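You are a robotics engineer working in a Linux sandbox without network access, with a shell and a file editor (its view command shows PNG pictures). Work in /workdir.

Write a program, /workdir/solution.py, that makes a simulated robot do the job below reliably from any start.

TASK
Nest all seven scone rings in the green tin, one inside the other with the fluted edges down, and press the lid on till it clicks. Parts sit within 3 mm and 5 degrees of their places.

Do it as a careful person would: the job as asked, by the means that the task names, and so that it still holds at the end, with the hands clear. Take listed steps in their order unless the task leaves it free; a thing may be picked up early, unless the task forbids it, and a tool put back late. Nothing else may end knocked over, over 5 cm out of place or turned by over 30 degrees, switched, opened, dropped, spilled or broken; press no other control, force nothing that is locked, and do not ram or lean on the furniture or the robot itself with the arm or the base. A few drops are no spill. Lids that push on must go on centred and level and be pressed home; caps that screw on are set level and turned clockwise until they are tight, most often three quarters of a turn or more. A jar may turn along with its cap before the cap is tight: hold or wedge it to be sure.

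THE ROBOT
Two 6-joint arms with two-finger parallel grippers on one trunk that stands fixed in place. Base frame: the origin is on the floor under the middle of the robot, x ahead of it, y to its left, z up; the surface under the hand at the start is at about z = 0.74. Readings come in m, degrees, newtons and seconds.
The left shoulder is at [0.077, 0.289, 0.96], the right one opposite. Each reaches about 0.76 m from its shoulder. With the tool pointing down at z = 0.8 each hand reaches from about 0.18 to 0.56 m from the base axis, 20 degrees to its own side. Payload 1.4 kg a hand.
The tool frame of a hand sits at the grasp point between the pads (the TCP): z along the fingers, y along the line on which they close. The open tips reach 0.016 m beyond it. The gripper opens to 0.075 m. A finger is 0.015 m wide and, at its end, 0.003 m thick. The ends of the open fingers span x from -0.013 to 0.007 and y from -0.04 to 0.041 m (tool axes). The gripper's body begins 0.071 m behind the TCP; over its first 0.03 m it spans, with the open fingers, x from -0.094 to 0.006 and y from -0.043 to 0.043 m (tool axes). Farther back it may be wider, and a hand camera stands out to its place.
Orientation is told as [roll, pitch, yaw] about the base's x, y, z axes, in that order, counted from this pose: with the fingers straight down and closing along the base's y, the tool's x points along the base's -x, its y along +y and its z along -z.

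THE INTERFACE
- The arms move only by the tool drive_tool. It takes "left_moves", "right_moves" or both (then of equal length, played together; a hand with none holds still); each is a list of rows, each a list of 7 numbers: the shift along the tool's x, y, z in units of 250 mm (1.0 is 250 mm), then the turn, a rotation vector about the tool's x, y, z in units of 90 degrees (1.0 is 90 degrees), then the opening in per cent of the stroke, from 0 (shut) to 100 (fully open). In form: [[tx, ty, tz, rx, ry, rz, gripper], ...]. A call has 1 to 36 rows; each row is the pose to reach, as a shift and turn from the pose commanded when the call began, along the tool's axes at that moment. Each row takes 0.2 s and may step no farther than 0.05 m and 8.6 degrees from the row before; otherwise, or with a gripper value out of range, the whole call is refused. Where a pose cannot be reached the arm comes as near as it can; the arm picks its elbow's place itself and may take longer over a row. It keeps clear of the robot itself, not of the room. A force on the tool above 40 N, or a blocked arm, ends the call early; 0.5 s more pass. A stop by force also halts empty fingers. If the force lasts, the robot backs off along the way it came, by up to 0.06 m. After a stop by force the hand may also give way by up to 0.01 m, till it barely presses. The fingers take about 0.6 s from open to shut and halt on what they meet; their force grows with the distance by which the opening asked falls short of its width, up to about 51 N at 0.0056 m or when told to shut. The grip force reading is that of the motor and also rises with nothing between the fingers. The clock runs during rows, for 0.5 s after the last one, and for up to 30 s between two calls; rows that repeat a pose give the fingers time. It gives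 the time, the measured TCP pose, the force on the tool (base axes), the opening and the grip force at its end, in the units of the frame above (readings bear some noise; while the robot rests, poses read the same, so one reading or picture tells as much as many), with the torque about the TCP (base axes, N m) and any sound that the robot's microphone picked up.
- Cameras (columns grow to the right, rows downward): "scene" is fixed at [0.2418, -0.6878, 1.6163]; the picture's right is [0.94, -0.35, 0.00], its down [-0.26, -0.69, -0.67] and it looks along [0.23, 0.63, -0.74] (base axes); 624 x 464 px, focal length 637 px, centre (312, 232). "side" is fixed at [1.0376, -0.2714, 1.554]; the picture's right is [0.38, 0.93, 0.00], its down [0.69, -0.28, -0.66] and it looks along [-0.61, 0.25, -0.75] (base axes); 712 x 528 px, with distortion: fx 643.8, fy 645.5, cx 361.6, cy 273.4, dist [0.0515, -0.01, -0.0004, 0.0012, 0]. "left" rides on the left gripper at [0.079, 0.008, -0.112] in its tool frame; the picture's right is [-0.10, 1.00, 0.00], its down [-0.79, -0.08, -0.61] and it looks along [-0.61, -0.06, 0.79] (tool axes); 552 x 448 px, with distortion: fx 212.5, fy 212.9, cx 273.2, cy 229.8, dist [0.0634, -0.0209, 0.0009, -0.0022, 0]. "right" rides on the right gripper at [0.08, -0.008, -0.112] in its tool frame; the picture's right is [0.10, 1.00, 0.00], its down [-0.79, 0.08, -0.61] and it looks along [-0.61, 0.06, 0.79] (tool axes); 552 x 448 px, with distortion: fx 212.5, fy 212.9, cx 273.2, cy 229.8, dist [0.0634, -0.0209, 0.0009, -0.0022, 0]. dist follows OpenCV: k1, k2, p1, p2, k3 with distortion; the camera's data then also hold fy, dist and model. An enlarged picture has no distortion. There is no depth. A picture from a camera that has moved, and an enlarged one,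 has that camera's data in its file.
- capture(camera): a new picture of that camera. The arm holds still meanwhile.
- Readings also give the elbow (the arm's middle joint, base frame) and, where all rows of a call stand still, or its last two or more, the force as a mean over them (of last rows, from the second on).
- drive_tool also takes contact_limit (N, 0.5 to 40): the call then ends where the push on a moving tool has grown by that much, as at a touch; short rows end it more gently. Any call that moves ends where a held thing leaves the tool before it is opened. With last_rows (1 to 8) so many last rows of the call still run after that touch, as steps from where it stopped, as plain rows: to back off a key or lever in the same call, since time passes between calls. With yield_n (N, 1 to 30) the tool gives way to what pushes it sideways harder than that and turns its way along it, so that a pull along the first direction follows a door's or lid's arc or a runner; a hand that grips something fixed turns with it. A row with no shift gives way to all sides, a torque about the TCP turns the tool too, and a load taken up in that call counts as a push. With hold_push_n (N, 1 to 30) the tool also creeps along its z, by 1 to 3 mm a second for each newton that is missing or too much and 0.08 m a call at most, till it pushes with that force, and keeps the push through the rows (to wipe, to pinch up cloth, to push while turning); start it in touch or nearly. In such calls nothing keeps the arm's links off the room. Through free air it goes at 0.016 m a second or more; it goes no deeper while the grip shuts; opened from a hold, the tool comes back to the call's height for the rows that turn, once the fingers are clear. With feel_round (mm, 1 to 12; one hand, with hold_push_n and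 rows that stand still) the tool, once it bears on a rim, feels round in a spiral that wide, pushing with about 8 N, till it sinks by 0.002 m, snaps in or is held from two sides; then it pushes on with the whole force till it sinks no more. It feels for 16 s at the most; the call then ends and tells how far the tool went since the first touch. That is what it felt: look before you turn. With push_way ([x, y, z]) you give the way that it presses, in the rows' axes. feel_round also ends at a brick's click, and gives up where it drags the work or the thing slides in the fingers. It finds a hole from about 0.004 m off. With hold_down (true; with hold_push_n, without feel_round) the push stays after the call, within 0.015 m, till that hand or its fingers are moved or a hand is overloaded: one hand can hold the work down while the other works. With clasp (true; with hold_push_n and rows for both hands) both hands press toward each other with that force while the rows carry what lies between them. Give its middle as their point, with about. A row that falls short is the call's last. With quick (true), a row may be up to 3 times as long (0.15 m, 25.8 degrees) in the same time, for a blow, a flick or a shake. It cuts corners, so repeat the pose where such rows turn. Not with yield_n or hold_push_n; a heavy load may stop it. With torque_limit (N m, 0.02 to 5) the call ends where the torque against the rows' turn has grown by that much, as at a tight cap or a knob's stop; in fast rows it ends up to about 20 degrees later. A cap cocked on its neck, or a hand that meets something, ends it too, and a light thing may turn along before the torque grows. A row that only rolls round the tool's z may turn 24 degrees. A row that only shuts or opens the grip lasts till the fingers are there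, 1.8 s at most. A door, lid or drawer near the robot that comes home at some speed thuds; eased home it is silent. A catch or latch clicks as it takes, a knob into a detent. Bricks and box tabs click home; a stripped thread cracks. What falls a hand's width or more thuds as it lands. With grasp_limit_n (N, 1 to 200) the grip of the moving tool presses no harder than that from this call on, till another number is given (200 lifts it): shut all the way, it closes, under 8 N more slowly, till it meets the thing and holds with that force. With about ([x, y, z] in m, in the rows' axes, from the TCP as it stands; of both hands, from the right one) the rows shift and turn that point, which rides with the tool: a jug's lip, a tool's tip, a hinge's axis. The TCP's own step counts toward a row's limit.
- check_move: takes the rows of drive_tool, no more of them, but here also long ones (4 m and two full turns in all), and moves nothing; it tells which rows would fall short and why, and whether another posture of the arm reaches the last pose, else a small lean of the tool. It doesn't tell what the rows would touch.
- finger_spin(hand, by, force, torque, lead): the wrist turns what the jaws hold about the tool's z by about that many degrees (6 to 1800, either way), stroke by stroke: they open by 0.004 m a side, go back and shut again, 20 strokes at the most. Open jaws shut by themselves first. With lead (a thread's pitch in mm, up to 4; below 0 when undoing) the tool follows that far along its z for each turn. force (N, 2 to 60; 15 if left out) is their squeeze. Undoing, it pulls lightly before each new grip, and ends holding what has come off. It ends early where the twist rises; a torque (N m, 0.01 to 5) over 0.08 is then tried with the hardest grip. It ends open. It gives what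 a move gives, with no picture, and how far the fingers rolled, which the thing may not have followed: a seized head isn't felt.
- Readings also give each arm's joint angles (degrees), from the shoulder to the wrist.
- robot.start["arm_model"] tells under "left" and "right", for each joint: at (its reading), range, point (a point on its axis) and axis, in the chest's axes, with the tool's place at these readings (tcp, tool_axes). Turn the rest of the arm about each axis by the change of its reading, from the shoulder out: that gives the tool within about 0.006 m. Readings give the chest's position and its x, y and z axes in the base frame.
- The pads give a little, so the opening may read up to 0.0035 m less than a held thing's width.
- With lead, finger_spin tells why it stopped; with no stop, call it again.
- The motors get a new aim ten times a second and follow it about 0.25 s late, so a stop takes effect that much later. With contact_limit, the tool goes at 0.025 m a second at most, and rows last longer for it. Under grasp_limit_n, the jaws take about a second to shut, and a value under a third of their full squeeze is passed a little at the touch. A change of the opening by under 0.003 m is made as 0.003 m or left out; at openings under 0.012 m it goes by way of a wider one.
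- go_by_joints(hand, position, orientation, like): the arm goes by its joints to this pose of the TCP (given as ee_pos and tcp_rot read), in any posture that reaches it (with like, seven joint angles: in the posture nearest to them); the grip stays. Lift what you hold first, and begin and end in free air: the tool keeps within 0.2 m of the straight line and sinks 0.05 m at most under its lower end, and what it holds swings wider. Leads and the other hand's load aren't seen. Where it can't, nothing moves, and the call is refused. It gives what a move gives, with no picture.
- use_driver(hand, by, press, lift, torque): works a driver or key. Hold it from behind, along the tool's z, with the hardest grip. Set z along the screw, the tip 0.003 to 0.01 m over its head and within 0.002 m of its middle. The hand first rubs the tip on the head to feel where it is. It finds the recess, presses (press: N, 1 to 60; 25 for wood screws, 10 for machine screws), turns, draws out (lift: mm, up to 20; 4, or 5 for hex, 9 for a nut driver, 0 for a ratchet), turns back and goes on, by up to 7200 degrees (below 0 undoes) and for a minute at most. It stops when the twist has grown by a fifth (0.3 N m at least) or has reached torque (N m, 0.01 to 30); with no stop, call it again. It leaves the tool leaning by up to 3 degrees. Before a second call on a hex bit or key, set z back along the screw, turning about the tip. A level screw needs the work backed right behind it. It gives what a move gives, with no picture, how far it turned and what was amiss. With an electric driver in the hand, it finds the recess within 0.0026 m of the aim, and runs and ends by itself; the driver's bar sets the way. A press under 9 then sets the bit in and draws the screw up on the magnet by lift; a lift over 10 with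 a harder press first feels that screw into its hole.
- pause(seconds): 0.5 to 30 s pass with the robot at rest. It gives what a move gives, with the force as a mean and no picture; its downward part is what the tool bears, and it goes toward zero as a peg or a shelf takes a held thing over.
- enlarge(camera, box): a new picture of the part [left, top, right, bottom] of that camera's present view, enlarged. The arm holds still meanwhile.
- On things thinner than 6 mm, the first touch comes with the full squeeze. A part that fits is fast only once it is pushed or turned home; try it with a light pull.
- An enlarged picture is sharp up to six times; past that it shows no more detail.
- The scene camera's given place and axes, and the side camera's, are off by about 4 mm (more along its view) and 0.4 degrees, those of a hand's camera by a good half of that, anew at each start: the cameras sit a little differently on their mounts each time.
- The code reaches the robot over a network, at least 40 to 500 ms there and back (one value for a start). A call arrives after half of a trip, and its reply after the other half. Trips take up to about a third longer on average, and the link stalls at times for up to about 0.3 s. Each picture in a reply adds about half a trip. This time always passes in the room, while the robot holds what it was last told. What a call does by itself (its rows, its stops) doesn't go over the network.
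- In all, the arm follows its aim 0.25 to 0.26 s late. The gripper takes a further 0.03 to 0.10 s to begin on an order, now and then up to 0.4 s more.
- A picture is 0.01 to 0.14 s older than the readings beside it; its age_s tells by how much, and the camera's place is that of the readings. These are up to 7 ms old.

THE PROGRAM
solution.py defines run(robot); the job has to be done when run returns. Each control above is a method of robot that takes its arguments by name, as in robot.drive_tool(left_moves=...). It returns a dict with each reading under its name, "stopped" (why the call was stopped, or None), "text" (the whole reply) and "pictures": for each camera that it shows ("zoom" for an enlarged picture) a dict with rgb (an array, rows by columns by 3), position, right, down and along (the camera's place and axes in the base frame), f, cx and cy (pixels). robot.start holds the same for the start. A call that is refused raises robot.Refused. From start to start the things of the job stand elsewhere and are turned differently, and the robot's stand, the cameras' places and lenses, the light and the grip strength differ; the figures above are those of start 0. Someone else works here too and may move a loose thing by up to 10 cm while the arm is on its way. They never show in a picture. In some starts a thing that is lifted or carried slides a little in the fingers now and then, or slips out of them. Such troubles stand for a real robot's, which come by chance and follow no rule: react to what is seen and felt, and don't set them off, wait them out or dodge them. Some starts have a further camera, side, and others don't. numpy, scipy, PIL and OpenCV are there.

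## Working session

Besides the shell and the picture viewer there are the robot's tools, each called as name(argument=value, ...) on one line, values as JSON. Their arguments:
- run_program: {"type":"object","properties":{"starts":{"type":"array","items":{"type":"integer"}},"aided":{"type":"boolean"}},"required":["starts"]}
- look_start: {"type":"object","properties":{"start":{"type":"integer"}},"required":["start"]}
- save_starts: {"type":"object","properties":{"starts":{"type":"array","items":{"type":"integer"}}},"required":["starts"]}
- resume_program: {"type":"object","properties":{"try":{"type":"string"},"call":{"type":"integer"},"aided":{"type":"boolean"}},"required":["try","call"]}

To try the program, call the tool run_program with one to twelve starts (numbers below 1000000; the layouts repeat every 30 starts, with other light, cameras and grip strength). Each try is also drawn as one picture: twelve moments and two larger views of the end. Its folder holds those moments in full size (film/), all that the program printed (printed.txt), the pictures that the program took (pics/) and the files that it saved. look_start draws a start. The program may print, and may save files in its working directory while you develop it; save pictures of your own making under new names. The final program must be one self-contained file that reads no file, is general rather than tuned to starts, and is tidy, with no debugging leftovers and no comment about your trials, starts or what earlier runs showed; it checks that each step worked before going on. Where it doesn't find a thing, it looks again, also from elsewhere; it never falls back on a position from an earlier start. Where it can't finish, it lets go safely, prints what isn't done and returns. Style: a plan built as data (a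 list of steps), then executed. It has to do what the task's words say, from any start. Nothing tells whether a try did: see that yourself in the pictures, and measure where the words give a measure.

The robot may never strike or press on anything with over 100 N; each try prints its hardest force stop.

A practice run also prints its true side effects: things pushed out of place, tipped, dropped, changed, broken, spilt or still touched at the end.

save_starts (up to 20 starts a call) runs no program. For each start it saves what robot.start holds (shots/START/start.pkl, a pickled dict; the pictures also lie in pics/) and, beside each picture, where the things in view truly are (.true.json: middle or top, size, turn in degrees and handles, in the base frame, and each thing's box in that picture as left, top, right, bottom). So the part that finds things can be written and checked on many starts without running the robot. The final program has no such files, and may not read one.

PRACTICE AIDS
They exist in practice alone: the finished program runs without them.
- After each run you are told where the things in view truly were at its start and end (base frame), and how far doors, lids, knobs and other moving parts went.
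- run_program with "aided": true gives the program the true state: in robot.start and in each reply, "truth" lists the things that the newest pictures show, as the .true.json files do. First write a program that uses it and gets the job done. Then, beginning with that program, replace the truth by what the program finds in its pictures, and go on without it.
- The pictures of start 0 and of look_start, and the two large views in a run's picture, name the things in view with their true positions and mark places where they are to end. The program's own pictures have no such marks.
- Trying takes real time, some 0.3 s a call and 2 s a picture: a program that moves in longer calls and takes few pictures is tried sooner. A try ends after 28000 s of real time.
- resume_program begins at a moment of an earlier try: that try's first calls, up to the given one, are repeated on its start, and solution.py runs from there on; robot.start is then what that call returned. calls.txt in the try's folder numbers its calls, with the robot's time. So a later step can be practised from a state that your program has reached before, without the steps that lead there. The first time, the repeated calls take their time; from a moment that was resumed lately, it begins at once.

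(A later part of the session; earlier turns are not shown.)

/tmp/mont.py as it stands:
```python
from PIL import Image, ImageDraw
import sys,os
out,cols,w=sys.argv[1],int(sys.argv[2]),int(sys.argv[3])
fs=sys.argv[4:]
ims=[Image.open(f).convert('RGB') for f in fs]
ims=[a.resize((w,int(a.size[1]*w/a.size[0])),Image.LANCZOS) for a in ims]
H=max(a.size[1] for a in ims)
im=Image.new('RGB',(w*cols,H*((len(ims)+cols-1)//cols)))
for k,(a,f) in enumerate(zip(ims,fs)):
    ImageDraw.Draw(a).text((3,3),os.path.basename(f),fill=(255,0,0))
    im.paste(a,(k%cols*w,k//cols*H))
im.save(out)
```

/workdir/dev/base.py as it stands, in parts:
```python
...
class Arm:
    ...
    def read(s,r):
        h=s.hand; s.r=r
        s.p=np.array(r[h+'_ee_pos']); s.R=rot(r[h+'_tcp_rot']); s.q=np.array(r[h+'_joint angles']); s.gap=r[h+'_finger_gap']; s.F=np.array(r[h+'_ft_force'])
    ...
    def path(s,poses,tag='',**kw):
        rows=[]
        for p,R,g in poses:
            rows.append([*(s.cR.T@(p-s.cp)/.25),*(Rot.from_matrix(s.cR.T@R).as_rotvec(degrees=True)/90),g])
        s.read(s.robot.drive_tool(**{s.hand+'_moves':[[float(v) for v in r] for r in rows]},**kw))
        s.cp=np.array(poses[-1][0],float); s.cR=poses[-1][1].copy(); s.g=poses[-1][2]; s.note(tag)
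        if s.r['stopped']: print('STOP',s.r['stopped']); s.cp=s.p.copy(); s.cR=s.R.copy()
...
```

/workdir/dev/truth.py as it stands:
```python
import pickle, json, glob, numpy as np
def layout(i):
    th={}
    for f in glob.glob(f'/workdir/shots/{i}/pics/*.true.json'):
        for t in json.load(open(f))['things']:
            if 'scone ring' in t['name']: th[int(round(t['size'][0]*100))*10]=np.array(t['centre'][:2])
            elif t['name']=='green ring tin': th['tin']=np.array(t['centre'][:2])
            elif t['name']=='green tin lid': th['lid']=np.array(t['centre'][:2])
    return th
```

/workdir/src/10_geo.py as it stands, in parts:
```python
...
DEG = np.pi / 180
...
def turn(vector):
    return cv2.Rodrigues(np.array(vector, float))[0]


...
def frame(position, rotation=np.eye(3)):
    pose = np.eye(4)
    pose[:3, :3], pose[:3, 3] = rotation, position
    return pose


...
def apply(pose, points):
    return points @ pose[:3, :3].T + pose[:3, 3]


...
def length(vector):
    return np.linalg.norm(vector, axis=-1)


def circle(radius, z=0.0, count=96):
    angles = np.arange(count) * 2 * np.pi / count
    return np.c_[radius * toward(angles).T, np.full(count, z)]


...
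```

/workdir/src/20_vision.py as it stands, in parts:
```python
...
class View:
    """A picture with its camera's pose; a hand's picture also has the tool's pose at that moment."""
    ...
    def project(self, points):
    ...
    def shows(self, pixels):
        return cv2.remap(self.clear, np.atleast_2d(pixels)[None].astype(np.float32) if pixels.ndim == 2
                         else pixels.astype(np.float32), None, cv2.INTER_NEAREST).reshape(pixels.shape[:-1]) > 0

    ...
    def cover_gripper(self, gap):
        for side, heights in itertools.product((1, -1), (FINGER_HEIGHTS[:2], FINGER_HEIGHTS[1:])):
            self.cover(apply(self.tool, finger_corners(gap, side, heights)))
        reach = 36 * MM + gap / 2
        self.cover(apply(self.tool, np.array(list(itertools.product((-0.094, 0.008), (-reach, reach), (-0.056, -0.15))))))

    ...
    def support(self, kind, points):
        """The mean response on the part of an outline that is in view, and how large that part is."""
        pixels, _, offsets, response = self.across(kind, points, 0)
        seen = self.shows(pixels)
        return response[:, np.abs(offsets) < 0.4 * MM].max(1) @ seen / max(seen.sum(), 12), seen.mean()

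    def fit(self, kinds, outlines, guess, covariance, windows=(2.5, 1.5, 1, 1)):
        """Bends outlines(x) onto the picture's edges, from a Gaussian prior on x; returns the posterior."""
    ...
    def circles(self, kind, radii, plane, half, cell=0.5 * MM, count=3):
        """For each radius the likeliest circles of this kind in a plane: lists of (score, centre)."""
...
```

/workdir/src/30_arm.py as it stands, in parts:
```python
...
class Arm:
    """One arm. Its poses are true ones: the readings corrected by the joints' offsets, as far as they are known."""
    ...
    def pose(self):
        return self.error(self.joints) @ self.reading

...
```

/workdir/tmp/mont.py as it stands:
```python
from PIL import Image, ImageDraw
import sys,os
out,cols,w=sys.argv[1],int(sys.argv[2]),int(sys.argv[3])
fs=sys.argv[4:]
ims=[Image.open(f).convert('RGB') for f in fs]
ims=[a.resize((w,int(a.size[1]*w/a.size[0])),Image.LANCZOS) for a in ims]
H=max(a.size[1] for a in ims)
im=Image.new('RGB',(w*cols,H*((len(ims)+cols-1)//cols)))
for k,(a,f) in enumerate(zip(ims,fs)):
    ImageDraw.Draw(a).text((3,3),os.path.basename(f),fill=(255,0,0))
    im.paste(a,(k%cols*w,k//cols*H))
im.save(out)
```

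```bash
cd /workdir; cat > dev/kept.py <<'E'
import pickle,glob,os,json,numpy as np
from PIL import Image
def load(run):
    log,views=pickle.load(open(f'/workdir/runs/{run}/log.pkl','rb'))
    fs=sorted(f for f in glob.glob(f'/workdir/runs/{run}/pics/*.png') if not os.path.basename(f).startswith('000'))
    for v in views:
        v['file']=fs[v['pic']-1]
    return log,views
def pic(v):
    return dict(v['meta'],rgb=np.array(Image.open(v['file']).convert('RGB')))
E
python3 - <<'E'
import sys; sys.path.insert(0,'dev')
from kept import *
log,views=load('014_start28')
fs=[v['file'] for v in views if v['k'] in (80,50,30) and v['tag'] in('above','hover','entry','after')]
print(fs)
os.system('python3 tmp/mont.py tmp/m.png 4 420 '+' '.join(fs))
E
```

```text
['/workdir/runs/014_start28/pics/067_zoom.png', '/workdir/runs/014_start28/pics/078_zoom.png', '/workdir/runs/014_start28/pics/082_zoom.png', '/workdir/runs/014_start28/pics/094_zoom.png', '/workdir/runs/014_start28/pics/180_zoom.png', '/workdir/runs/014_start28/pics/190_zoom.png', '/workdir/runs/014_start28/pics/194_zoom.png', '/workdir/runs/014_start28/pics/205_zoom.png', '/workdir/runs/014_start28/pics/261_zoom.png', '/workdir/runs/014_start28/pics/271_zoom.png', '/workdir/runs/014_start28/pics/275_zoom.png', '/workdir/runs/014_start28/pics/285_zoom.png']
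```

View /workdir/tmp/m.png

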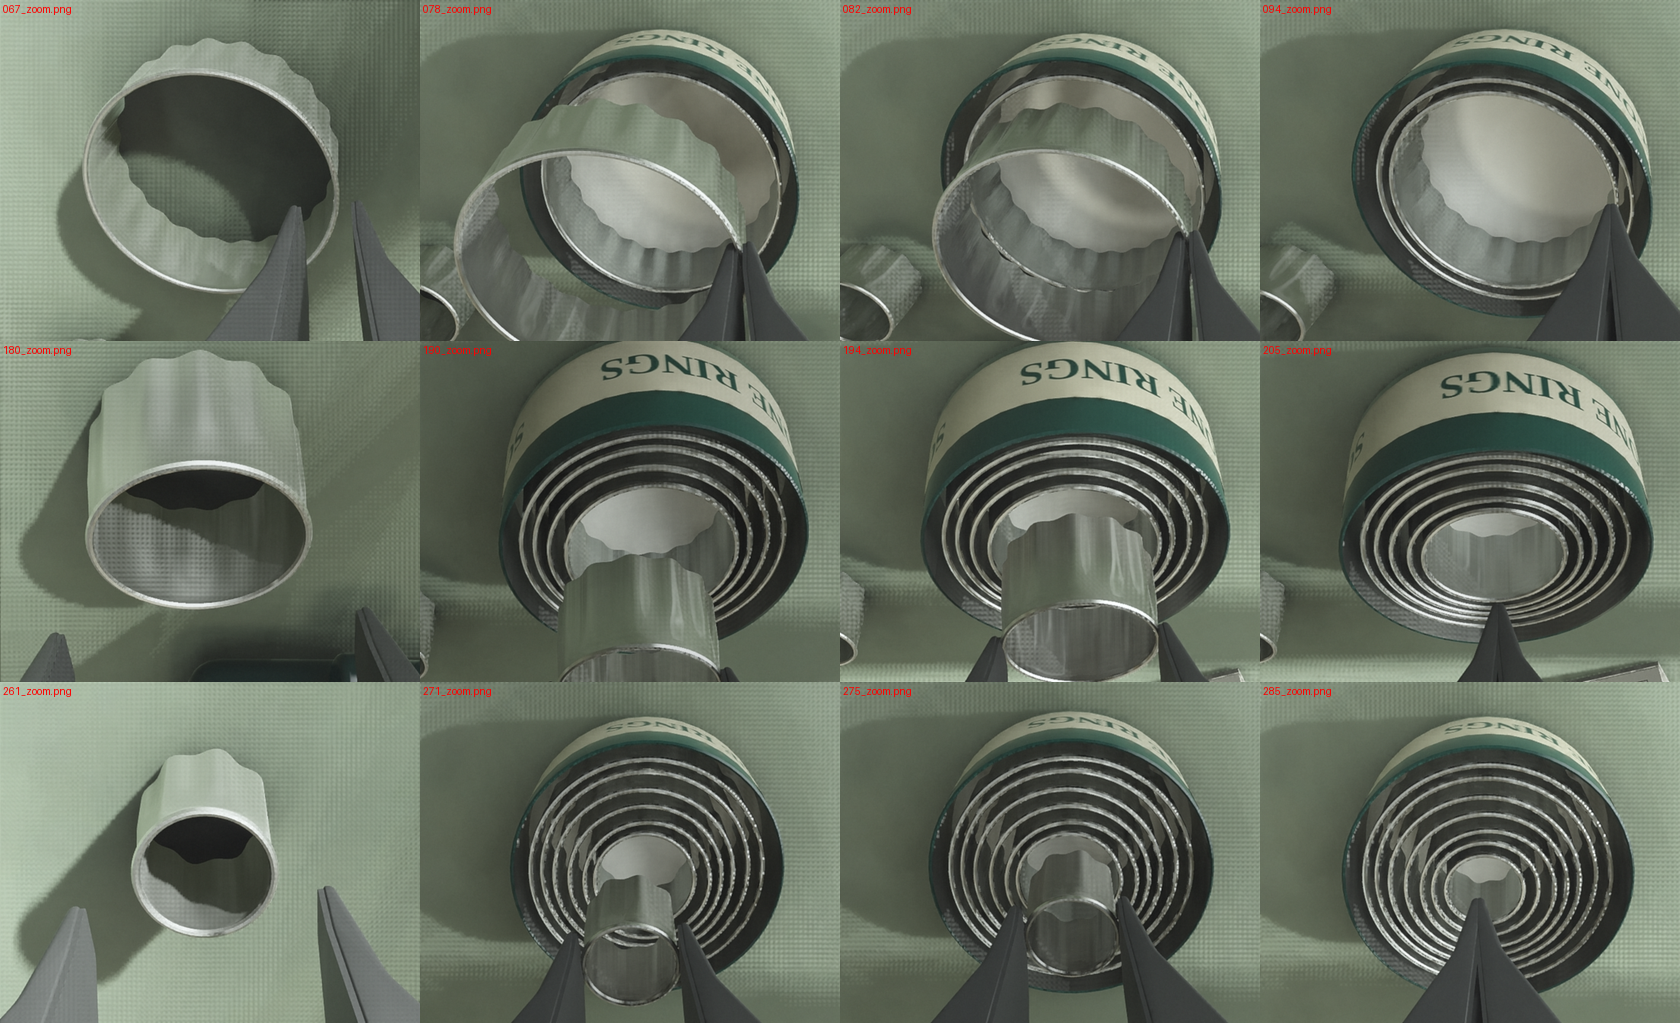

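```bash
cd /workdir; cat > dev/lib.py <<'E'
import glob,sys,pickle,json,os
for f in sorted(glob.glob('/workdir/src/[1-8]*.py')): exec(compile(open(f).read(),f,'exec'))
np.set_printoptions(precision=1,suppress=True,linewidth=200)
sys.path.insert(0,'/workdir/dev')
from truth import layout
class Stub:
    class Refused(Exception): pass
    def __init__(s,i): s.start=pickle.load(open(f'/workdir/shots/{i}/start.pkl','rb'))
def others(i):
    th={}
    for f in glob.glob(f'/workdir/shots/{i}/pics/*.true.json'):
        for t in json.load(open(f))['things']:
            if 'scone ring' not in t['name'] and 'green' not in t['name']: th[t['name']]=t
    return th
E
python3 - <<'E'
import sys; sys.path.insert(0,'dev')
from lib import *
for i in range(30):
    r=Stub(i); A=[Arm(r,h) for h in('left','right')]; L=layout(i)
    v=View(r.start['pictures']['scene'])
    s=''
    for k in ['tin','lid',90,80,70,60,50,40,30]:
        if k not in L: s+='   ?/?   '; continue
        d=[length(L[k]-a.base) for a in A]
        R=.055 if k in('tin','lid') else k/2000
        vis=v.shows(v.project(circle(R,.772)+np.r_[L[k],0])).mean()
        s+=' %2.0f/%2.0f%s%s'%(d[0]*100,d[1]*100,'*' if min(d)>.62 else ' ','!' if vis<1 else ' ')
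    print('%2d'%i,s,'side' if 'side' in r.start['pictures'] else '    ',np.array(r.start['pictures']['scene']['position'])*100,round(r.start['pictures']['scene']['f']))
print(A[0].limits/DEG)
print(others(0).keys()); print([ (k,v) for k,v in others(0).items() if 'leaf' in k])
E
```

```text
 0  64/55   53/72   76/43   45/37   63/39   55/61   73/49   55/45   46/57   side [ 24.2 -68.8 161.6] 637
 1  60/54   53/75   74/49   50/61   62/27   35/55   57/41   49/48   64/68*  side [109.8  -6.9 153.6] 599
 2  42/56   54/78   65/42   58/68   45/41   39/69   64/60   43/27   74/52   side [ 66.6 -68.3 157.1] 637
 3  57/45   52/80   76/47   54/68   71/55   35/42   53/21   41/47   61/29   side [106.8  31.6 150.3] 515
 4  68/83*  35/89   55/61   37/83   32/66   17/65   51/73   47/87   29/53   side [ 72.8 -39.2 145.6] 590
 5  53/47   53/80   70/46   35/65   63/62   45/32   79/46   47/54   58/29   side [ 60.3 -74.6 152.8] 551
 6  28/51   40/96   63/80*  44/86   37/74   48/73   47/58   29/80   37/62   side [ 73.4 -37.3 149.4] 569
 7  60/52   30/62   57/28   68/63*  43/46   36/37   69/50   43/68   45/60   side [ 89.3 -50.  144.5] 515
 8  53/82   29/80   72/81*  44/94   57/75   22/61   51/64   44/87   33/65   side [ 70.2 -44.3 157.2] 588
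 9  50/58   57/85   74/55   29/60   41/30   61/59   61/32   51/34   54/52   side [115.1 -31.2 148.6] 513
10  59/46   51/78   84/55   50/55   72/35   66/60   74/56   45/33   43/60   side [   7.6 -110.   155.9] 637
11  49/31   49/74   81/49   49/58   65/42   33/58   58/47   61/56   38/53   side [ 88.2   7.4 168.8] 497
12  37/75   32/83   62/76*  31/55   43/67   19/57   58/62   19/74   49/56   side [ 60.6 -63.6 138.9] 637
13  59/33   37/73   72/51   59/68   48/55   37/60   60/48   39/39   48/65   side [ 77.5 -67.9 142.4] 554
14  67/55   60/79   64/26   32/62   73/47   40/44   44/36   52/52   59/40   side [ 88.3 -69.7 145.2] 579
15  56/50   55/75   71/51   33/48   59/65   39/60   68/32   52/58   42/38   side [117.5  11.7 136.4] 626
16  63/47   51/74   83/52   66/64*  72/60   38/43   52/33   53/55   42/48   side [104.8 -38.  146.3] 589
17  69/56   52/79   79/47   57/65   51/39   37/57   63/41   43/51   45/44   side [ 98.7 -51.2 150.9] 538
18  56/45   37/64   63/29   59/65   69/60   49/57   81/58   42/38   33/43   side [ 17.9 -69.7 139.5] 565
19  52/36   55/81   88/59   44/57   71/53   59/64   62/32   55/48   42/44   side [ 72.4 -99.5 176.4] 637
20  33/43   60/83   63/43   54/67   56/50   29/56   45/52   38/62   61/66   side [ 25.1 -59.7 170.3] 637
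21  50/62   41/92   66/81*  39/68   66/69*  39/82   56/82   27/75   47/80   side [ 66.1 -52.8 155.3] 637
22  46/67   45/82   74/51   27/57   54/55   40/36   61/45   55/29   50/43   side [122.7 -55.6 170.3] 637
23  67/55   51/75   77/53   49/54   40/41   34/55   64/36   57/46   54/36   side [  2.3 -87.1 169.7] 637
24  44/65   59/82   70/55   37/47   66/42   39/74   85/65*  62/71   50/51   side [  0.5 -42.4 165.9] 637
25  51/49   56/84   60/28   49/65   71/57   40/55   75/44   61/64   62/47   side [ 92.2 -67.2 142.7] 564
26  59/50   53/77   79/54   55/61   76/42   42/53   47/26   53/34   47/49   side [   1.9 -100.3  165.5] 637
27  53/46   55/80   81/50   52/62   63/37   36/43   68/31   49/32   68/62*  side [116.6  21.9 193.8] 637
28  28/75   42/98   53/74   46/57   43/79   40/85   58/55   35/70   29/55   side [ 72.5 -38.3 149.3] 571
29  56/48   35/62   79/47   47/35   70/50   52/69   63/39   57/58   66/58   side [ 93.7  34.9 139.8] 536
[[-148.  173.]
 [ -88.  118.]
 [   2.  175.]
 [ -88.   88.]
 [   2.  178.]
 [-118.  118.]]
dict_keys(['black pivot nut', 'spare oven door', 'brass keeper nut', 'latch keeper', 'new latch'])
[]
```

```bash
cd /workdir; cat tmp/trace.py; cat runs/014_start5/printed.txt | tail -22 | cut -c1-200; cat runs/014_start9/printed.txt | tail -12 | cut -c1-200
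```

```text
import pickle,sys,numpy as np
np.set_printoptions(precision=0,suppress=True,linewidth=220)
def things(truth):
    th={}
    for t in truth or []:
        if 'scone ring' in t['name']: th[str(int(round(max(t['size'][:2])*100))*10)]=t
        elif t['name']=='green ring tin': th['tin']=t
        elif t['name']=='green tin lid': th['lid']=t
    return th
log,views=pickle.load(open(sys.argv[1]+'/log.pkl','rb')); k=sys.argv[2]; a,b=int(sys.argv[3]),int(sys.argv[4])
for n,c,kw,r in log:
    if not a<=n<=b: continue
    h='left' if 'left_moves' in kw else 'right' if 'right_moves' in kw else None
    t=things(r.get('truth')).get(k)
    s=(np.array(t['centre'])*1000,t['tilt']) if t else ''
    if h: print(n,h,len(kw[h+'_moves']),r['clock'],np.array(r[h+'_ee_pos'])*1000,np.array(r[h+'_tcp_rot']),'F',np.array(r[h+'_ft_force']),'gap',r[h+'_finger_gap'],r[h+'_grip_force'],*s,r['stopped'] or '')
    else: print(n,c,*s)
    try: go(robot)
         ~~^^^^^^^
  File "solution.py", line 549, in go
    for z in (.779,.774,(.774+zend)/2,zend+.003,zend): servo(z)
                                                       ~~~~~^^^
  File "solution.py", line 545, in servo
    def servo(z): by(np.r_[(now('tin')-now(k))[:2],z+.016-now(k)[2]])
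                  ~~^^^^^^^^^^^^^^^^^^^^^^^^^^^^^^^^^^^^^^^^^^^^^^^^^
  File "solution.py", line 518, in by
    def by(m): a.drive([moved(a.aim,m*f) for f in (.5,1)])
               ~~~~~~~^^^^^^^^^^^^^^^^^^^^^^^^^^^^^^^^^^^^
  File "solution.py", line 339, in drive
    self.take(self.robot.drive_tool(**{self.name + "_moves": np.array(rows).tolist()}, **options))
              ~~~~~~~~~~~~~~~~~~~~~^^^^^^^^^^^^^^^^^^^^^^^^^^^^^^^^^^^^^^^^^^^^^^^^^^^^^^^^^^^^^^
  File "solution.py", line 468, in g
    r=f(**kw); s.n+=1; s.pics+=len(r.get('pictures',{}))
           ~~~~~~~~~~~~^^
Refused: row 1 steps farther than a row can; nothing moved
50 right lean 27 h 0.005 gap 0.0472 slid [ 7.8 -0.6  5.3] drop 9 F 1.0 | 90:0,1 60:1,0 50:1,0t2
     -> 90:0,1 60:1,0 50:1,0
     push [1.5 1.5] -> 50:3,1 -> 90:0,1 60:1,0 50:3,1 
     push [-3. -1.] -> 50:3,1 -> 90:0,1 60:1,0 50:2,1 
40 left lean 12 h 0.005 gap 0.0382 slid [-0.5  1.9 -6.2] drop 6 F 1.1 | 90:0,1 60:1,0 50:2,1 40:0,1t2
     -> 90:0,1 60:2,2 50:3,2 40:0,1
     push [1.5 1.5] -> 40:2,3 -> 90:0,1 60:2,2 50:3,2 40:2,3 
     push [-2. -3.] -> 40:2,3 -> 90:0,1 60:2,2 50:3,2 40:2,3 
30 left lean 21 h 0.005 gap 0.0285 slid [-4.9 -1.8 -3. ] drop 8 F 0.5 | 90:0,1 60:2,2 50:3,2 40:2,3 30:0,0t1
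     -> 90:0,1 60:2,2 50:3,3 40:2,3 30:-1,1
     push [1.5 1.5] -> 30:0,2 -> 90:0,1 60:2,2 50:3,3 40:1,3 30:-1,4 
     push [ 1. -4.] -> 30:-1,2 -> 90:0,1 60:2,2 50:3,3 40:1,3 30:0,-1 
```

```bash
cd /workdir; head -22 runs/014_start5/printed.txt | cut -c1-160 | tail -14; python3 tmp/trace.py runs/014_start5 90 46 75; echo;  head -18 runs/014_start9/printed.txt | cut -c1-160 | tail -10; python3 tmp/trace.py runs/014_start9 80 52 70
```

```text
90 right lean 3 h 0.005 gap 0.0005 slid [ 2.2 -0.3  2.2] drop 11 F 1.3 | 90:1,0t1
     -> 90:1,1
Traceback (most recent call last):
  File "solution.py", line 491, in run
    try: go(robot)
         ~~^^^^^^^
  File "solution.py", line 549, in go
    for z in (.779,.774,(.774+zend)/2,zend+.003,zend): servo(z)
                                                       ~~~~~^^^
  File "solution.py", line 545, in servo
46 right 4 63.0 [484. -80. 814.] [-1. -3. 36.] F [ 0. -0. -1.] gap 0.0072 0.0 [458. -46. 760.] 0 
47 right 2 64.1 [483. -80. 814.] [-1. -3. 37.] F [ 0.  0. -1.] gap 0.0 39.5 [458. -46. 760.] 0 
48 enlarge [458. -46. 760.] 0
49 right 4 65.8 [484. -79. 843.] [-1. -3. 37.] F [17.  9.  1.] gap 0.0 39.2 [458. -46. 760.] 0 
50 capture [458. -46. 760.] 0
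51 right 20 67.1 [483. -79. 892.] [-1. -4. 37.] F [1. 0. 0.] gap 0.0 39.2 [458. -46. 760.] 0 
52 left 12 70.1 [408. 284. 856.] [ -2. -18.  -9.] F [-2.  0.  0.] gap 0.0139 0.1 [458. -46. 760.] 0 
53 left 3 71.3 [410. 280. 814.] [ -2. -18.  -9.] F [1. 0. 3.] gap 0.0139 0.0 [458. -46. 760.] 0 
54 left 2 72.3 [410. 280. 805.] [ -2. -18.  -9.] F [-1.  1.  2.] gap 0.0139 0.0 [458. -46. 760.] 0 
55 pause [458. -46. 760.] 0
56 enlarge [458. -46. 760.] 0
57 left 2 75.7 [410. 282. 794.] [ -2. -18.  -9.] F [-4. -0.  2.] gap 0.0139 0.0 [458. -46. 760.] 0 
58 left 2 76.6 [410. 283. 786.] [ -2. -18.  -9.] F [ 2. -1.  2.] gap 0.0139 0.1 [458. -46. 760.] 0 
59 enlarge [458. -46. 760.] 0
60 left 2 78.0 [410. 284. 785.] [ -2. -18.  -9.] F [1. 0. 1.] gap 0.0005 52.3 [458. -46. 760.] 0 
61 left 5 79.5 [410. 284. 812.] [ -2. -18.  -9.] F [ 4.  0. -2.] gap 0.0005 52.0 [458. -46. 760.] 0 
62 enlarge [458. -46. 760.] 0
63 left 16 82.9 [488.  62. 882.] [ -2. -19. -33.] F [-4.  2. -1.] gap 0.0005 51.5 [458. -46. 760.] 0 
64 left 5 83.7 [488.  62. 882.] [ -2. -19. -33.] F [-3.  2. -1.] gap 0.0005 52.0 [458. -46. 760.] 0 
65 enlarge [458. -46. 760.] 0
66 left 2 84.6 [488.  61. 883.] [ -2. -19. -33.] F [-3.  3. -4.] gap 0.0005 51.6 [458. -46. 760.] 0 
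67 left 2 85.4 [488.  61. 882.] [ -2. -19. -33.] F [-1.  1. -0.] gap 0.0005 51.9 [458. -46. 760.] 0 
68 left 2 86.2 [488.  61. 882.] [ -2. -19. -33.] F [-2.  1. -1.] gap 0.0005 52.4 [458. -46. 760.] 0 
69 enlarge [458. -46. 760.] 0

90 right lean 27 h 0.005 gap 0.0008 slid [2.2 2.4 1.8] drop 13 F 1.0 | 90:0,1t3
     -> 90:0,2
     push [ 0. -2.] -> 90:0,2 -> 90:0,2 
     push [ 0. -2.] -> 90:0,1 -> 90:0,1 
80 LOST None [0.5 0.1 0.8 0. ] 0.0008
skip 70
60 right lean 30 h 0.005 gap 0.0581 slid [ 0.3 -0.3  1. ] drop 10 F 0.8 | 90:0,1 60:4,2
     -> 90:0,1 60:4,2
     push [-4. -2.] -> 60:-2,-2 -> 90:0,1 60:-2,-2 
     push [2. 2.] -> 60:1,0 -> 90:0,1 60:1,0 
52 right 2 67.2 [502.  46. 775.] [  0. -25.  40.] F [8. 6. 0.] gap 0.0 41.8 [339. 226. 756.] 0 
53 right 2 68.2 [503.  44. 775.] [  0. -25.  40.] F [ 4.  5. -2.] gap 0.0 41.7 [339. 226. 756.] 0 
54 right 2 69.1 [505.  47. 781.] [  0. -26.  40.] F [-2. -2.  0.] gap 0.0 41.9 [339. 226. 756.] 0 
55 right 2 70.1 [504.  49. 780.] [  0. -26.  40.] F [-3. -3.  2.] gap 0.0 41.6 [339. 226. 756.] 0 
56 right 2 71.0 [504.  48. 779.] [  0. -26.  40.] F [1. 0. 0.] gap 0.0 41.5 [339. 226. 756.] 0 
57 right 2 72.1 [499.  42. 769.] [  0. -25.  40.] F [-7. -4.  0.] gap 0.0 41.6 [339. 226. 756.] 0 
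58 right 2 73.0 [505.  50. 787.] [  0. -26.  40.] F [-10.  -8.   0.] gap 0.0 41.3 [339. 226. 756.] 0 
59 right 5 74.6 [504.  48. 808.] [  0. -25.  40.] F [ 4.  3. -1.] gap 0.0 41.6 [339. 226. 756.] 0 
60 capture [339. 226. 756.] 0
61 right 27 80.9 [ 273. -380.  983.] [1. 1. 0.] F [3. 1. 1.] gap 0.0 41.8 [339. 226. 756.] 0 
62 left 11 83.7 [344. 269. 856.] [ -0.  -5. -13.] F [-2.  0.  0.] gap 0.014 0.0 [339. 226. 756.] 0 
63 left 3 84.8 [347. 269. 814.] [ -0.  -5. -13.] F [-0.  0.  2.] gap 0.014 0.0 [339. 226. 756.] 0 
64 left 2 85.8 [347. 268. 804.] [ -0.  -5. -13.] F [0. 1. 1.] gap 0.014 0.2 [339. 226. 756.] 0 
65 pause [339. 226. 756.] 0
66 enlarge [339. 226. 756.] 0
67 left 2 89.0 [344. 267. 786.] [ -0.  -5. -13.] F [0. 1. 1.] gap 0.014 0.1 [339. 226. 756.] 0 
68 left 2 90.0 [345. 267. 781.] [ -0.  -5. -13.] F [-0.  2.  1.] gap 0.014 0.0 [339. 226. 756.] 0 
69 enlarge [339. 226. 756.] 0
70 left 2 91.2 [345. 267. 780.] [ -0.  -5. -13.] F [1. 2. 2.] gap 0.0008 54.2 [339. 228. 757.] 1 
```

```bash
cd /workdir; cat dev/a5.py dev/a6.py; head -30 runs/014_start28/calls.txt | cut -c1-200
```

```text
import pickle,sys,numpy as np,types
exec(open('src/10_geo.py').read()+open('src/20_vision.py').read()+open('src/30_arm.py').read())
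np.set_printoptions(precision=2,suppress=True,linewidth=220)
run,start,h=sys.argv[1],int(sys.argv[2]),'left'
log,views=pickle.load(open(run+'/log.pkl','rb'))
st=pickle.load(open(f'shots/{start}/start.pkl','rb'))
a=Arm(types.SimpleNamespace(start=st),h)
def ik(P,q):
    q=q.copy()
    for _ in range(8):
        R,J=a.chain(q); q+=np.linalg.solve(J,difference(P,R))
    return q
aim=a.reading; qp=ik(a.reading,a.joints); cp=qp; rec=[]
for n,k,kw,r in log:
    rows=kw.get(h+'_moves')
    if not rows: continue
    row=np.array(rows[-1]); aim=aim@frame(row[:3]*.25,turn(row[3:6]*90*DEG)); a.take(r)
    if r['stopped']: aim=a.reading
    q=ik(a.reading,a.joints); c=ik(aim,a.joints)
    rec.append((n,len(rows),q,c,q-qp,c-cp,a.joints,r[h+'_ft_force'])); qp,cp=q,c
pickle.dump(rec,open('tmp/rec.pkl','wb'))
for n,m,q,c,dq,dc,j,F in rec:
    if int(sys.argv[3])<=n<=int(sys.argv[4]): print(n,m,'dcmd',dc/DEG,'dq',dq/DEG,'e',(c-q)/DEG,'ik-read',(q-j)/DEG)
import pickle,sys,numpy as np,types
exec(open('src/10_geo.py').read()+open('src/20_vision.py').read()+open('src/30_arm.py').read())
np.set_printoptions(precision=1,suppress=True,linewidth=220)
run,start,h=sys.argv[1],int(sys.argv[2]),sys.argv[3]
log,views=pickle.load(open(run+'/log.pkl','rb'))
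st=pickle.load(open(f'shots/{start}/start.pkl','rb'))
a=Arm(types.SimpleNamespace(start=st),h)
aim=a.reading
for n,k,kw,r in log:
    rows=kw.get(h+'_moves')
    if not rows: continue
    row=np.array(rows[-1]); aim=aim@frame(row[:3]*.25,turn(row[3:6]*90*DEG)); a.take(r)
    if r['stopped']: aim=a.reading
    d=difference(aim,a.reading)
    extra=[k for k in r if not k.startswith(('left','right','chest','clock','truth','stopped'))]
    if n<int(sys.argv[4]): print(n,len(rows),row[:3]*250,row[3:6]*90,'aim-read',d[:3]*1000,d[3:]/DEG,extra)
1 5.2 s drive_tool
2 7.5 s drive_tool
3 7.6 s enlarge
4 9.2 s drive_tool
5 9.3 s capture
6 13.7 s drive_tool
7 13.8 s capture
8 17.6 s drive_tool
9 17.8 s capture
10 21.8 s drive_tool
11 24.3 s drive_tool
12 24.4 s enlarge
13 26.0 s drive_tool
14 26.1 s capture
15 30.4 s drive_tool
16 30.5 s capture
17 34.3 s drive_tool
18 34.4 s capture
19 38.7 s drive_tool
20 38.8 s capture
21 41.1 s drive_tool
22 45.6 s drive_tool
23 46.8 s drive_tool
24 47.8 s drive_tool
25 49.9 s pause
26 50.0 s enlarge
27 51.2 s drive_tool
28 52.2 s drive_tool
29 52.3 s enlarge
30 53.6 s drive_tool
```

```bash
cd /workdir; python3 dev/a5.py runs/014_start28 28 21 100 | sed 's/ik-read.*//' | cut -c1-170
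```

```text
22 19 dcmd [ 21.38  63.63 -67.92 -10.66  -1.24  12.8 ] dq [ 21.24  63.58 -68.89 -10.13  -1.31  13.35] e [-0.13 -0.24  0.81  0.07 -0.01 -0.3 ] 
23 3 dcmd [-0.    0.44  8.93 -9.37 -0.   -0.  ] dq [ 0.12  0.93  8.77 -8.5  -0.04 -0.  ] e [-0.25 -0.73  0.97 -0.8   0.03 -0.3 ] 
24 2 dcmd [ 0.    0.48  1.37 -1.85  0.    0.  ] dq [-0.07  0.12  1.6  -1.92 -0.03 -0.06] e [-0.18 -0.37  0.74 -0.73  0.06 -0.23] 
27 2 dcmd [-0.52 -0.04  3.09 -3.03 -0.15 -0.5 ] dq [-0.5   0.22  2.38 -2.79 -0.03 -0.39] e [-0.2  -0.63  1.45 -0.98 -0.06 -0.35] 
28 2 dcmd [ 0.01 -0.13  1.98 -1.84  0.    0.01] dq [ 0.02 -0.12  3.14 -2.32  0.07  0.1 ] e [-0.21 -0.64  0.29 -0.5  -0.13 -0.45] 
30 2 dcmd [-0. -0.  0. -0. -0. -0.] dq [-0.09 -0.    0.1  -0.09 -0.12 -0.08] e [-0.13 -0.64  0.19 -0.41 -0.01 -0.36] 
31 5 dcmd [ 0.22 -1.42 -4.32  5.73  0.14  0.47] dq [ 0.08 -1.35 -4.03  5.38  0.02  0.08] e [ 0.01 -0.72 -0.1  -0.06  0.11  0.03] 
33 18 dcmd [-34.9  -59.95  77.92 -17.84  -1.12  -4.2 ] dq [-35.03 -60.13  77.93 -17.72  -0.99  -4.45] e [ 0.14 -0.53 -0.12 -0.17 -0.02  0.28] 
34 2 dcmd [-0.    3.2   3.82 -7.02 -0.   -0.  ] dq [-0.01  2.34  4.09 -7.04  0.05  0.11] e [ 0.15  0.33 -0.4  -0.14 -0.07  0.17] 
36 2 dcmd [-1.38  3.17  0.06 -3.15 -0.4  -1.33] dq [-1.05  3.3   0.01 -2.87 -0.12 -0.93] e [-0.18  0.21 -0.34 -0.43 -0.35 -0.23] 
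37 2 dcmd [-0.06  1.17  0.34 -1.51 -0.02 -0.06] dq [-0.27  1.18  0.05 -1.43 -0.   -0.25] e [ 0.02  0.19 -0.04 -0.51 -0.36 -0.04] 
38 2 dcmd [ 0.06  0.34  0.75 -1.09  0.02  0.06] dq [ 0.02  0.6   0.33 -1.14  0.08  0.03] e [ 0.06 -0.06  0.37 -0.46 -0.42 -0.01] 
40 2 dcmd [ 0.13  0.42  1.26 -1.69  0.04  0.12] dq [ 0.15  0.42  1.06 -1.39  0.03  0.05] e [ 0.03 -0.07  0.57 -0.77 -0.42  0.06] 
41 2 dcmd [ 0.18  0.9   0.71 -1.63  0.05  0.17] dq [ 0.17  0.98  0.92 -2.    0.    0.07] e [ 0.04 -0.15  0.37 -0.39 -0.37  0.16] 
42 2 dcmd [ 0.    1.49  0.77 -2.27  0.    0.  ] dq [-0.04  1.38  0.61 -1.87 -0.1  -0.05] e [ 0.09 -0.03  0.54 -0.79 -0.27  0.21] 
43 2 dcmd [-0.    1.29  0.59 -1.87 -0.    0.  ] dq [-0.08  0.73  0.53 -1.36 -0.04 -0.07] e [ 0.17  0.52  0.59 -1.3  -0.24  0.28] 
44 2 dcmd [ 0.    1.14  0.46 -1.61  0.   -0.  ] dq [ 0.15  0.19  0.01 -0.22  0.14  0.15] e [ 0.02  1.48  1.04 -2.68 -0.38  0.14] 
46 2 dcmd [ 0. -0. -0.  0.  0.  0.] dq [-0.06 -0.07  0.01  0.05 -0.63 -0.06] e [ 0.08  1.55  1.03 -2.73  0.25  0.2 ] 
47 4 dcmd [-0.07 -4.84 -2.85  7.84 -0.25 -0.19] dq [ 0.05 -2.61 -1.67  4.68 -0.    0.12] e [-0.04 -0.67 -0.16  0.43  0.   -0.12] 
48 2 dcmd [-0. -0.  0. -0.  0.  0.] dq [-0.06 -0.14  0.05 -0.1  -0.04 -0.05] e [ 0.02 -0.53 -0.2   0.53  0.04 -0.07] 
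50 4 dcmd [-0.01 -3.75 -3.1   7.05 -0.04  0.08] dq [ 0.1  -3.92 -2.74  6.85  0.06  0.09] e [-0.09 -0.37 -0.56  0.73 -0.06 -0.08] 
52 18 dcmd [ 53.77  53.85 -86.48  47.03   2.97   5.57] dq [ 53.96  52.37 -85.35  46.66   2.69   5.73] e [-0.29  1.12 -1.7   1.1   0.23 -0.25] 
53 3 dcmd [-0.    1.19  7.52 -8.71 -0.   -0.  ] dq [ 0.06  1.71  6.23 -7.63 -0.08  0.06] e [-0.35  0.6  -0.41  0.02  0.31 -0.3 ] 
54 2 dcmd [ 0.    0.58  1.2  -1.78  0.   -0.  ] dq [-0.09  0.74  0.94 -1.48  0.01 -0.09] e [-0.25  0.44 -0.15 -0.28  0.31 -0.21] 
57 2 dcmd [-0.32  0.2   3.23 -3.43 -0.01 -0.32] dq [-0.21  0.28  3.   -3.27 -0.   -0.01] e [-0.37  0.36  0.09 -0.43  0.3  -0.53] 
58 2 dcmd [-0.13  0.38  0.87 -1.24 -0.   -0.13] dq [-0.28  0.22  0.77 -1.19  0.08 -0.17] e [-0.23  0.52  0.19 -0.48  0.21 -0.49] 
60 2 dcmd [ 0.  0. -0.  0. -0. -0.] dq [-0.05  0.02  0.45 -0.47 -0.11 -0.15] e [-0.18  0.5  -0.27 -0.02  0.31 -0.33] 
61 5 dcmd [ 0.5  -2.39 -3.09  5.47  0.02  0.42] dq [ 0.2  -1.51 -2.56  4.77  0.03 -0.  ] e [ 0.13 -0.38 -0.8   0.68  0.3   0.1 ] 
63 18 dcmd [-50.45 -44.74  59.13 -14.39   0.    -2.49] dq [-50.2  -44.83  58.06 -13.33   0.43  -2.3 ] e [-0.12 -0.28  0.27 -0.38 -0.14 -0.09] 
64 2 dcmd [-0.    2.79  3.4  -6.19 -0.   -0.  ] dq [-0.09  1.7   3.82 -6.12 -0.06 -0.08] e [-0.03  0.8  -0.15 -0.45 -0.08 -0.01] 
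66 2 dcmd [-1.23  2.6  -0.36 -2.22 -0.04 -1.23] dq [-1.32  2.81 -0.12 -2.18  0.02 -1.02] e [ 0.06  0.59 -0.39 -0.49 -0.14 -0.22] 
67 2 dcmd [ 0.03  0.91 -0.2  -0.71  0.    0.03] dq [ 0.04  0.99 -0.02 -1.07 -0.01  0.04] e [ 0.05  0.51 -0.56 -0.13 -0.13 -0.23] 
68 2 dcmd [-0.    0.37  0.29 -0.66 -0.    0.  ] dq [-0.02  0.59  0.03 -0.82 -0.02 -0.02] e [ 0.07  0.29 -0.3   0.03 -0.1  -0.21] 
70 2 dcmd [-0.03  0.23  1.05 -1.28 -0.   -0.03] dq [ 0.06  0.24  0.61 -1.06  0.08  0.06] e [-0.02  0.27  0.14 -0.19 -0.19 -0.3 ] 
71 2 dcmd [-0.03  0.39  1.12 -1.51 -0.   -0.03] dq [-0.02  0.4   1.2  -1.5   0.01 -0.02] e [-0.03  0.26  0.06 -0.2  -0.2  -0.31] 
72 2 dcmd [ 0.09  1.76  0.7  -2.46  0.    0.09] dq [ 0.07  1.73  0.66 -2.49 -0.01 -0.03] e [-0.01  0.29  0.09 -0.16 -0.18 -0.19] 
73 2 dcmd [ 0.    1.32  0.64 -1.97  0.   -0.  ] dq [ 0.13  1.25  0.85 -2.09  0.    0.03] e [-0.14  0.36 -0.11 -0.03 -0.18 -0.22] 
74 2 dcmd [-0.    0.3   0.13 -0.44 -0.    0.  ] dq [-0.12  0.28  0.08 -0.36 -0.   -0.02] e [-0.02  0.39 -0.06 -0.11 -0.18 -0.2 ] 
76 2 dcmd [ 0.  0. -0.  0.  0.  0.] dq [-0.07  0.11  0.09 -0.09 -0.09 -0.17] e [ 0.05  0.28 -0.14 -0.03 -0.09 -0.02] 
77 4 dcmd [-0.04 -3.06 -1.32  4.27  0.08  0.03] dq [-0.08 -2.71 -0.8   3.62 -0.09 -0.08] e [ 0.09 -0.07 -0.66  0.62  0.09  0.09] 
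78 2 dcmd [0. 0. 0. 0. 0. 0.] dq [ 0.02 -0.01  0.01 -0.    0.    0.02] e [ 0.07 -0.06 -0.67  0.63  0.09  0.07] 
80 4 dcmd [-0.06 -3.67 -2.09  5.86 -0.09 -0.06] dq [ 0.14 -3.72 -2.1   6.01  0.02  0.04] e [-0.13 -0.02 -0.66  0.48 -0.02 -0.03] 
82 10 dcmd [ 17.8   31.05 -54.    22.93   0.04   4.06] dq [ 17.57  30.9  -54.52  22.69  -0.12   3.87] e [ 0.1   0.14 -0.14  0.73  0.14  0.15] 
83 3 dcmd [-0.    2.52  5.35 -7.87 -0.   -0.  ] dq [-0.07  2.67  4.75 -7.01 -0.08  0.03] e [ 0.17 -0.    0.46 -0.14  0.22  0.12] 
84 2 dcmd [-0.    0.78  0.93 -1.71 -0.    0.  ] dq [ 0.07  0.64  0.88 -1.52 -0.   -0.03] e [ 0.1   0.14  0.5  -0.33  0.22  0.15] 
87 2 dcmd [-0.52  0.41  3.01 -3.41 -0.02 -0.52] dq [-0.33  0.43  3.02 -3.45 -0.01 -0.23] e [-0.1   0.12  0.5  -0.29  0.21 -0.14] 
88 2 dcmd [-0.2   0.53  0.51 -1.03 -0.01 -0.2 ] dq [-0.31  0.31  0.98 -1.29  0.09 -0.21] e [ 0.01  0.34  0.03 -0.04  0.12 -0.13] 
90 2 dcmd [ 0. -0.  0. -0.  0.  0.] dq [-0.1  -0.05  0.21 -0.25 -0.1   0.  ] e [ 0.11  0.39 -0.18  0.21  0.22 -0.14] 
91 5 dcmd [ 0.13 -2.31 -3.48  5.78  0.02  0.7 ] dq [ 0.33 -1.48 -3.35  5.72  0.06  0.43] e [-0.08 -0.44 -0.31  0.27  0.19  0.14] 
93 10 dcmd [-15.24 -36.96  44.35  -7.4    0.    -1.94] dq [-15.13 -37.    43.45  -6.24   0.17  -1.63] e [-0.19 -0.4   0.59 -0.89  0.02 -0.17] 
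94 2 dcmd [-0.    2.79  3.4  -6.19  0.   -0.  ] dq [-0.26  2.27  3.53 -6.5  -0.05 -0.06] e [ 0.08  0.13  0.46 -0.58  0.07 -0.11] 
96 2 dcmd [-1.36  1.88  0.38 -2.23 -0.05 -1.36] dq [-1.19  1.9   0.35 -2.25  0.06 -1.19] e [-0.09  0.1   0.48 -0.57 -0.04 -0.27] 
97 2 dcmd [-0.16  0.84  0.46 -1.3  -0.   -0.16] dq [-0.43  0.52  0.66 -1.28 -0.02 -0.43] e [ 0.19  0.41  0.29 -0.59 -0.02  0.01] 
98 2 dcmd [ 0.25  0.58  0.28 -0.86  0.01  0.25] dq [ 0.31  0.71  0.43 -1.14  0.01  0.21] e [ 0.12  0.28  0.14 -0.31 -0.02  0.04] 
100 2 dcmd [ 0.25  0.59  0.27 -0.86  0.01  0.25] dq [ 0.03  0.63  0.21 -0.84 -0.   -0.07] e [ 0.34  0.24  0.2  -0.34 -0.01  0.35] 
```

```bash
cd /workdir; cat > dev/c1.py <<'E'
from lib import *
from kept import *
import sys
np.set_printoptions(precision=2,suppress=True,linewidth=200)
res=[]
for run in ['014_start28','014_start9','012_start28','012_start5','012_start7','012_start1','011_start28','011_start1','011_start15','011_start2']:
    try: log,views=load(run)
    except Exception as e: print(run,e); continue
    for v in views:
        if v.get('tag')!='after': continue
        th=v['truth']; T=np.array(th['tin']['centre'])
        ks=[k for k in range(30,100,10) if k in th and length(np.array(th[k]['centre'])-T)<.008 and th[k]['tilt']<1 and abs(th[k]['centre'][2]-.76)<.0015]
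        if len(ks)<3: continue
        view=View(pic(v),v['pose'],v['tool']); view.cover_gripper(v['gap'])
        s,c=view.circles('tin',[.05],frame([*T[:2],.78]),.015)[0][0]
        def f(x):
            P=frame(c+x[:3],turn([x[3],x[4],0]))
            O=[apply(P,circle(.05+x[5],x[6]))]
            for i,k in enumerate(ks): O.append(apply(P,circle(k/2000-.001+x[7],-.005)+np.r_[np.array(th[k]['centre'][:2])-T[:2]+x[8+2*i:10+2*i],0]))
            return O
        kinds=['tin']+['ring']*len(ks)
        best=None
        for dz in (-.004,0,.004):
            g=np.zeros(8+2*len(ks)); d=c-view.pose[:3,3]; g[:3]=d/d[2]*dz
            x,cov=view.fit(kinds,f,g,np.diag([.005]*3+[1*DEG]*2+[.001,.001,.0005]+[.0004]*2*len(ks))**2,(2,1.5,1,1,.7,.7))
            sup=[view.support(a,o)[0] for a,o in zip(kinds,f(x))]
            if best is None or sum(sup)>sum(best[1]): best=x,sup
        x,sup=best
        print(run,v['k'],len(ks),'tilt',x[3:5]/DEG,'tinR,tinZ,ringR',x[5:8]*1000,'mean off',x[8:].reshape(-1,2).mean(0)*1000,np.array(sup))
E
cd dev; python3 c1.py
```

```text
014_start28 70 3 tilt [0.52 0.74] tinR,tinZ,ringR [-0.25 -0.29 -0.03] mean off [0.03 0.04] [0.53 0.55 0.77 0.78]
014_start28 60 4 tilt [0.43 0.79] tinR,tinZ,ringR [-0.25 -0.15  0.1 ] mean off [ 0.01 -0.02] [0.51 0.59 0.77 0.77 0.76]
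014_start28 50 5 tilt [0.35 0.33] tinR,tinZ,ringR [ 0.1  -0.19  0.31] mean off [ 0.01 -0.05] [0.52 0.64 0.79 0.78 0.78 0.77]
014_start28 40 6 tilt [0.49 0.81] tinR,tinZ,ringR [-0.14 -0.17  0.17] mean off [ 0.02 -0.05] [0.51 0.6  0.79 0.78 0.77 0.77 0.76]
014_start28 30 7 tilt [0.45 0.79] tinR,tinZ,ringR [-0.13 -0.14  0.17] mean off [ 0.03 -0.1 ] [0.51 0.64 0.78 0.78 0.78 0.77 0.77 0.76]
014_start9 50 3 tilt [ 0.66 -0.06] tinR,tinZ,ringR [-0.48 -0.01  0.19] mean off [-0.15  0.14] [0.42 0.77 0.79 0.76]
014_start9 40 4 tilt [-0.19  0.14] tinR,tinZ,ringR [-0.06 -0.19  0.19] mean off [-0.13 -0.23] [0.59 0.67 0.79 0.78 0.69]
014_start9 30 5 tilt [-0.4  -0.12] tinR,tinZ,ringR [-0.16 -0.36  0.14] mean off [-0.09 -0.18] [0.57 0.73 0.8  0.82 0.78 0.7 ]
```

```bash
cd /workdir; grep -l "lid" runs/*/printed.txt; grep -il "snap" runs/*/printed.txt; for r in 006_start15 007_start15; do ls runs/$r/pics/*.png | tr '\n' ' '; echo; done; grep -n -i "lid" dev/e[3-7].py | cut -c1-220
```

```text
runs/003_start12/printed.txt
runs/008_start28/printed.txt
runs/014_start2/printed.txt
runs/014_start28/printed.txt
runs/014_start5/printed.txt
runs/014_start9/printed.txt
runs/008_start28/printed.txt
runs/006_start15/pics/000_left.png runs/006_start15/pics/000_right.png runs/006_start15/pics/000_scene.png runs/006_start15/pics/000_side.png runs/006_start15/pics/002_zoom.png runs/006_start15/pics/004_zoom.png runs/006_start15/pics/007_zoom.png runs/006_start15/pics/011_zoom.png runs/006_start15/pics/013_zoom.png runs/006_start15/pics/015_zoom.png runs/006_start15/pics/016_zoom.png runs/006_start15/pics/017_left.png runs/006_start15/pics/021_zoom.png runs/006_start15/pics/023_zoom.png runs/006_start15/pics/026_zoom.png 
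runs/007_start15/pics/000_left.png runs/007_start15/pics/000_right.png runs/007_start15/pics/000_scene.png runs/007_start15/pics/000_side.png runs/007_start15/pics/002_zoom.png runs/007_start15/pics/004_left.png runs/007_start15/pics/007_left.png runs/007_start15/pics/009_left.png runs/007_start15/pics/012_zoom.png runs/007_start15/pics/016_zoom.png runs/007_start15/pics/018_zoom.png runs/007_start15/pics/021_zoom.png runs/007_start15/pics/025_zoom.png runs/007_start15/pics/027_zoom.png runs/007_start15/pics/031_zoom.png runs/007_start15/pics/036_zoom.png runs/007_start15/pics/039_zoom.png runs/007_start15/pics/041_zoom.png runs/007_start15/pics/054_zoom.png runs/007_start15/pics/056_zoom.png runs/007_start15/pics/060_zoom.png runs/007_start15/pics/064_zoom.png runs/007_start15/pics/066_zoom.png runs/007_start15/pics/069_zoom.png runs/007_start15/pics/079_zoom.png runs/007_start15/pics/081_zoom.png 
dev/e4.py:45:    a.look(); p=tr('lid'); lean=0
dev/e4.py:49:        a.go(tool(p,up)); v=a.look(circle(.075,.02)+p); robot.keep(v,tag='lid',k='lid',gap=a.gap)
dev/e4.py:50:    p=tr('lid'); a.go(tool(p,0),pace=.01); a.settle(tool(p,0)); a.grip(0); print('knob',a.gap)
dev/e4.py:51:    a.go(tool(p,.06)); v=a.look(circle(.075,.07)+p); robot.keep(v,tag='lidheld',k='lid',gap=a.gap); print(robot.n,th['lid'])
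dev/e4.py:52:    rel=inverse(v.tool)@frame(tr('lid')); T=frame(tr('tin'))
dev/e4.py:54:        a.go(over(T,up)); a.settle(over(T,up),.0005); v=a.look(circle(.075,.04)+T[:3,3]); robot.keep(v,tag='lidover',k='lid',gap=a.gap); print(robot.n,tr('lid')-tr('tin'),th['lid']['tilt'])
dev/e4.py:58:    v=a.look(circle(.075,.04)+T[:3,3]); print(th['lid'],th['tin'])
dev/e4.py:59:    a.grip(.045); a.go(over(T,.10)); v=a.look(circle(.075,.04)+T[:3,3]); robot.keep(v,tag='lidon',k='lid',gap=a.gap)
dev/e5.py:10:    rings=[k for k in th if k not in('tin','lid')]
dev/e7.py:11:    rings=[k for k in th if k not in('tin','lid')]
```

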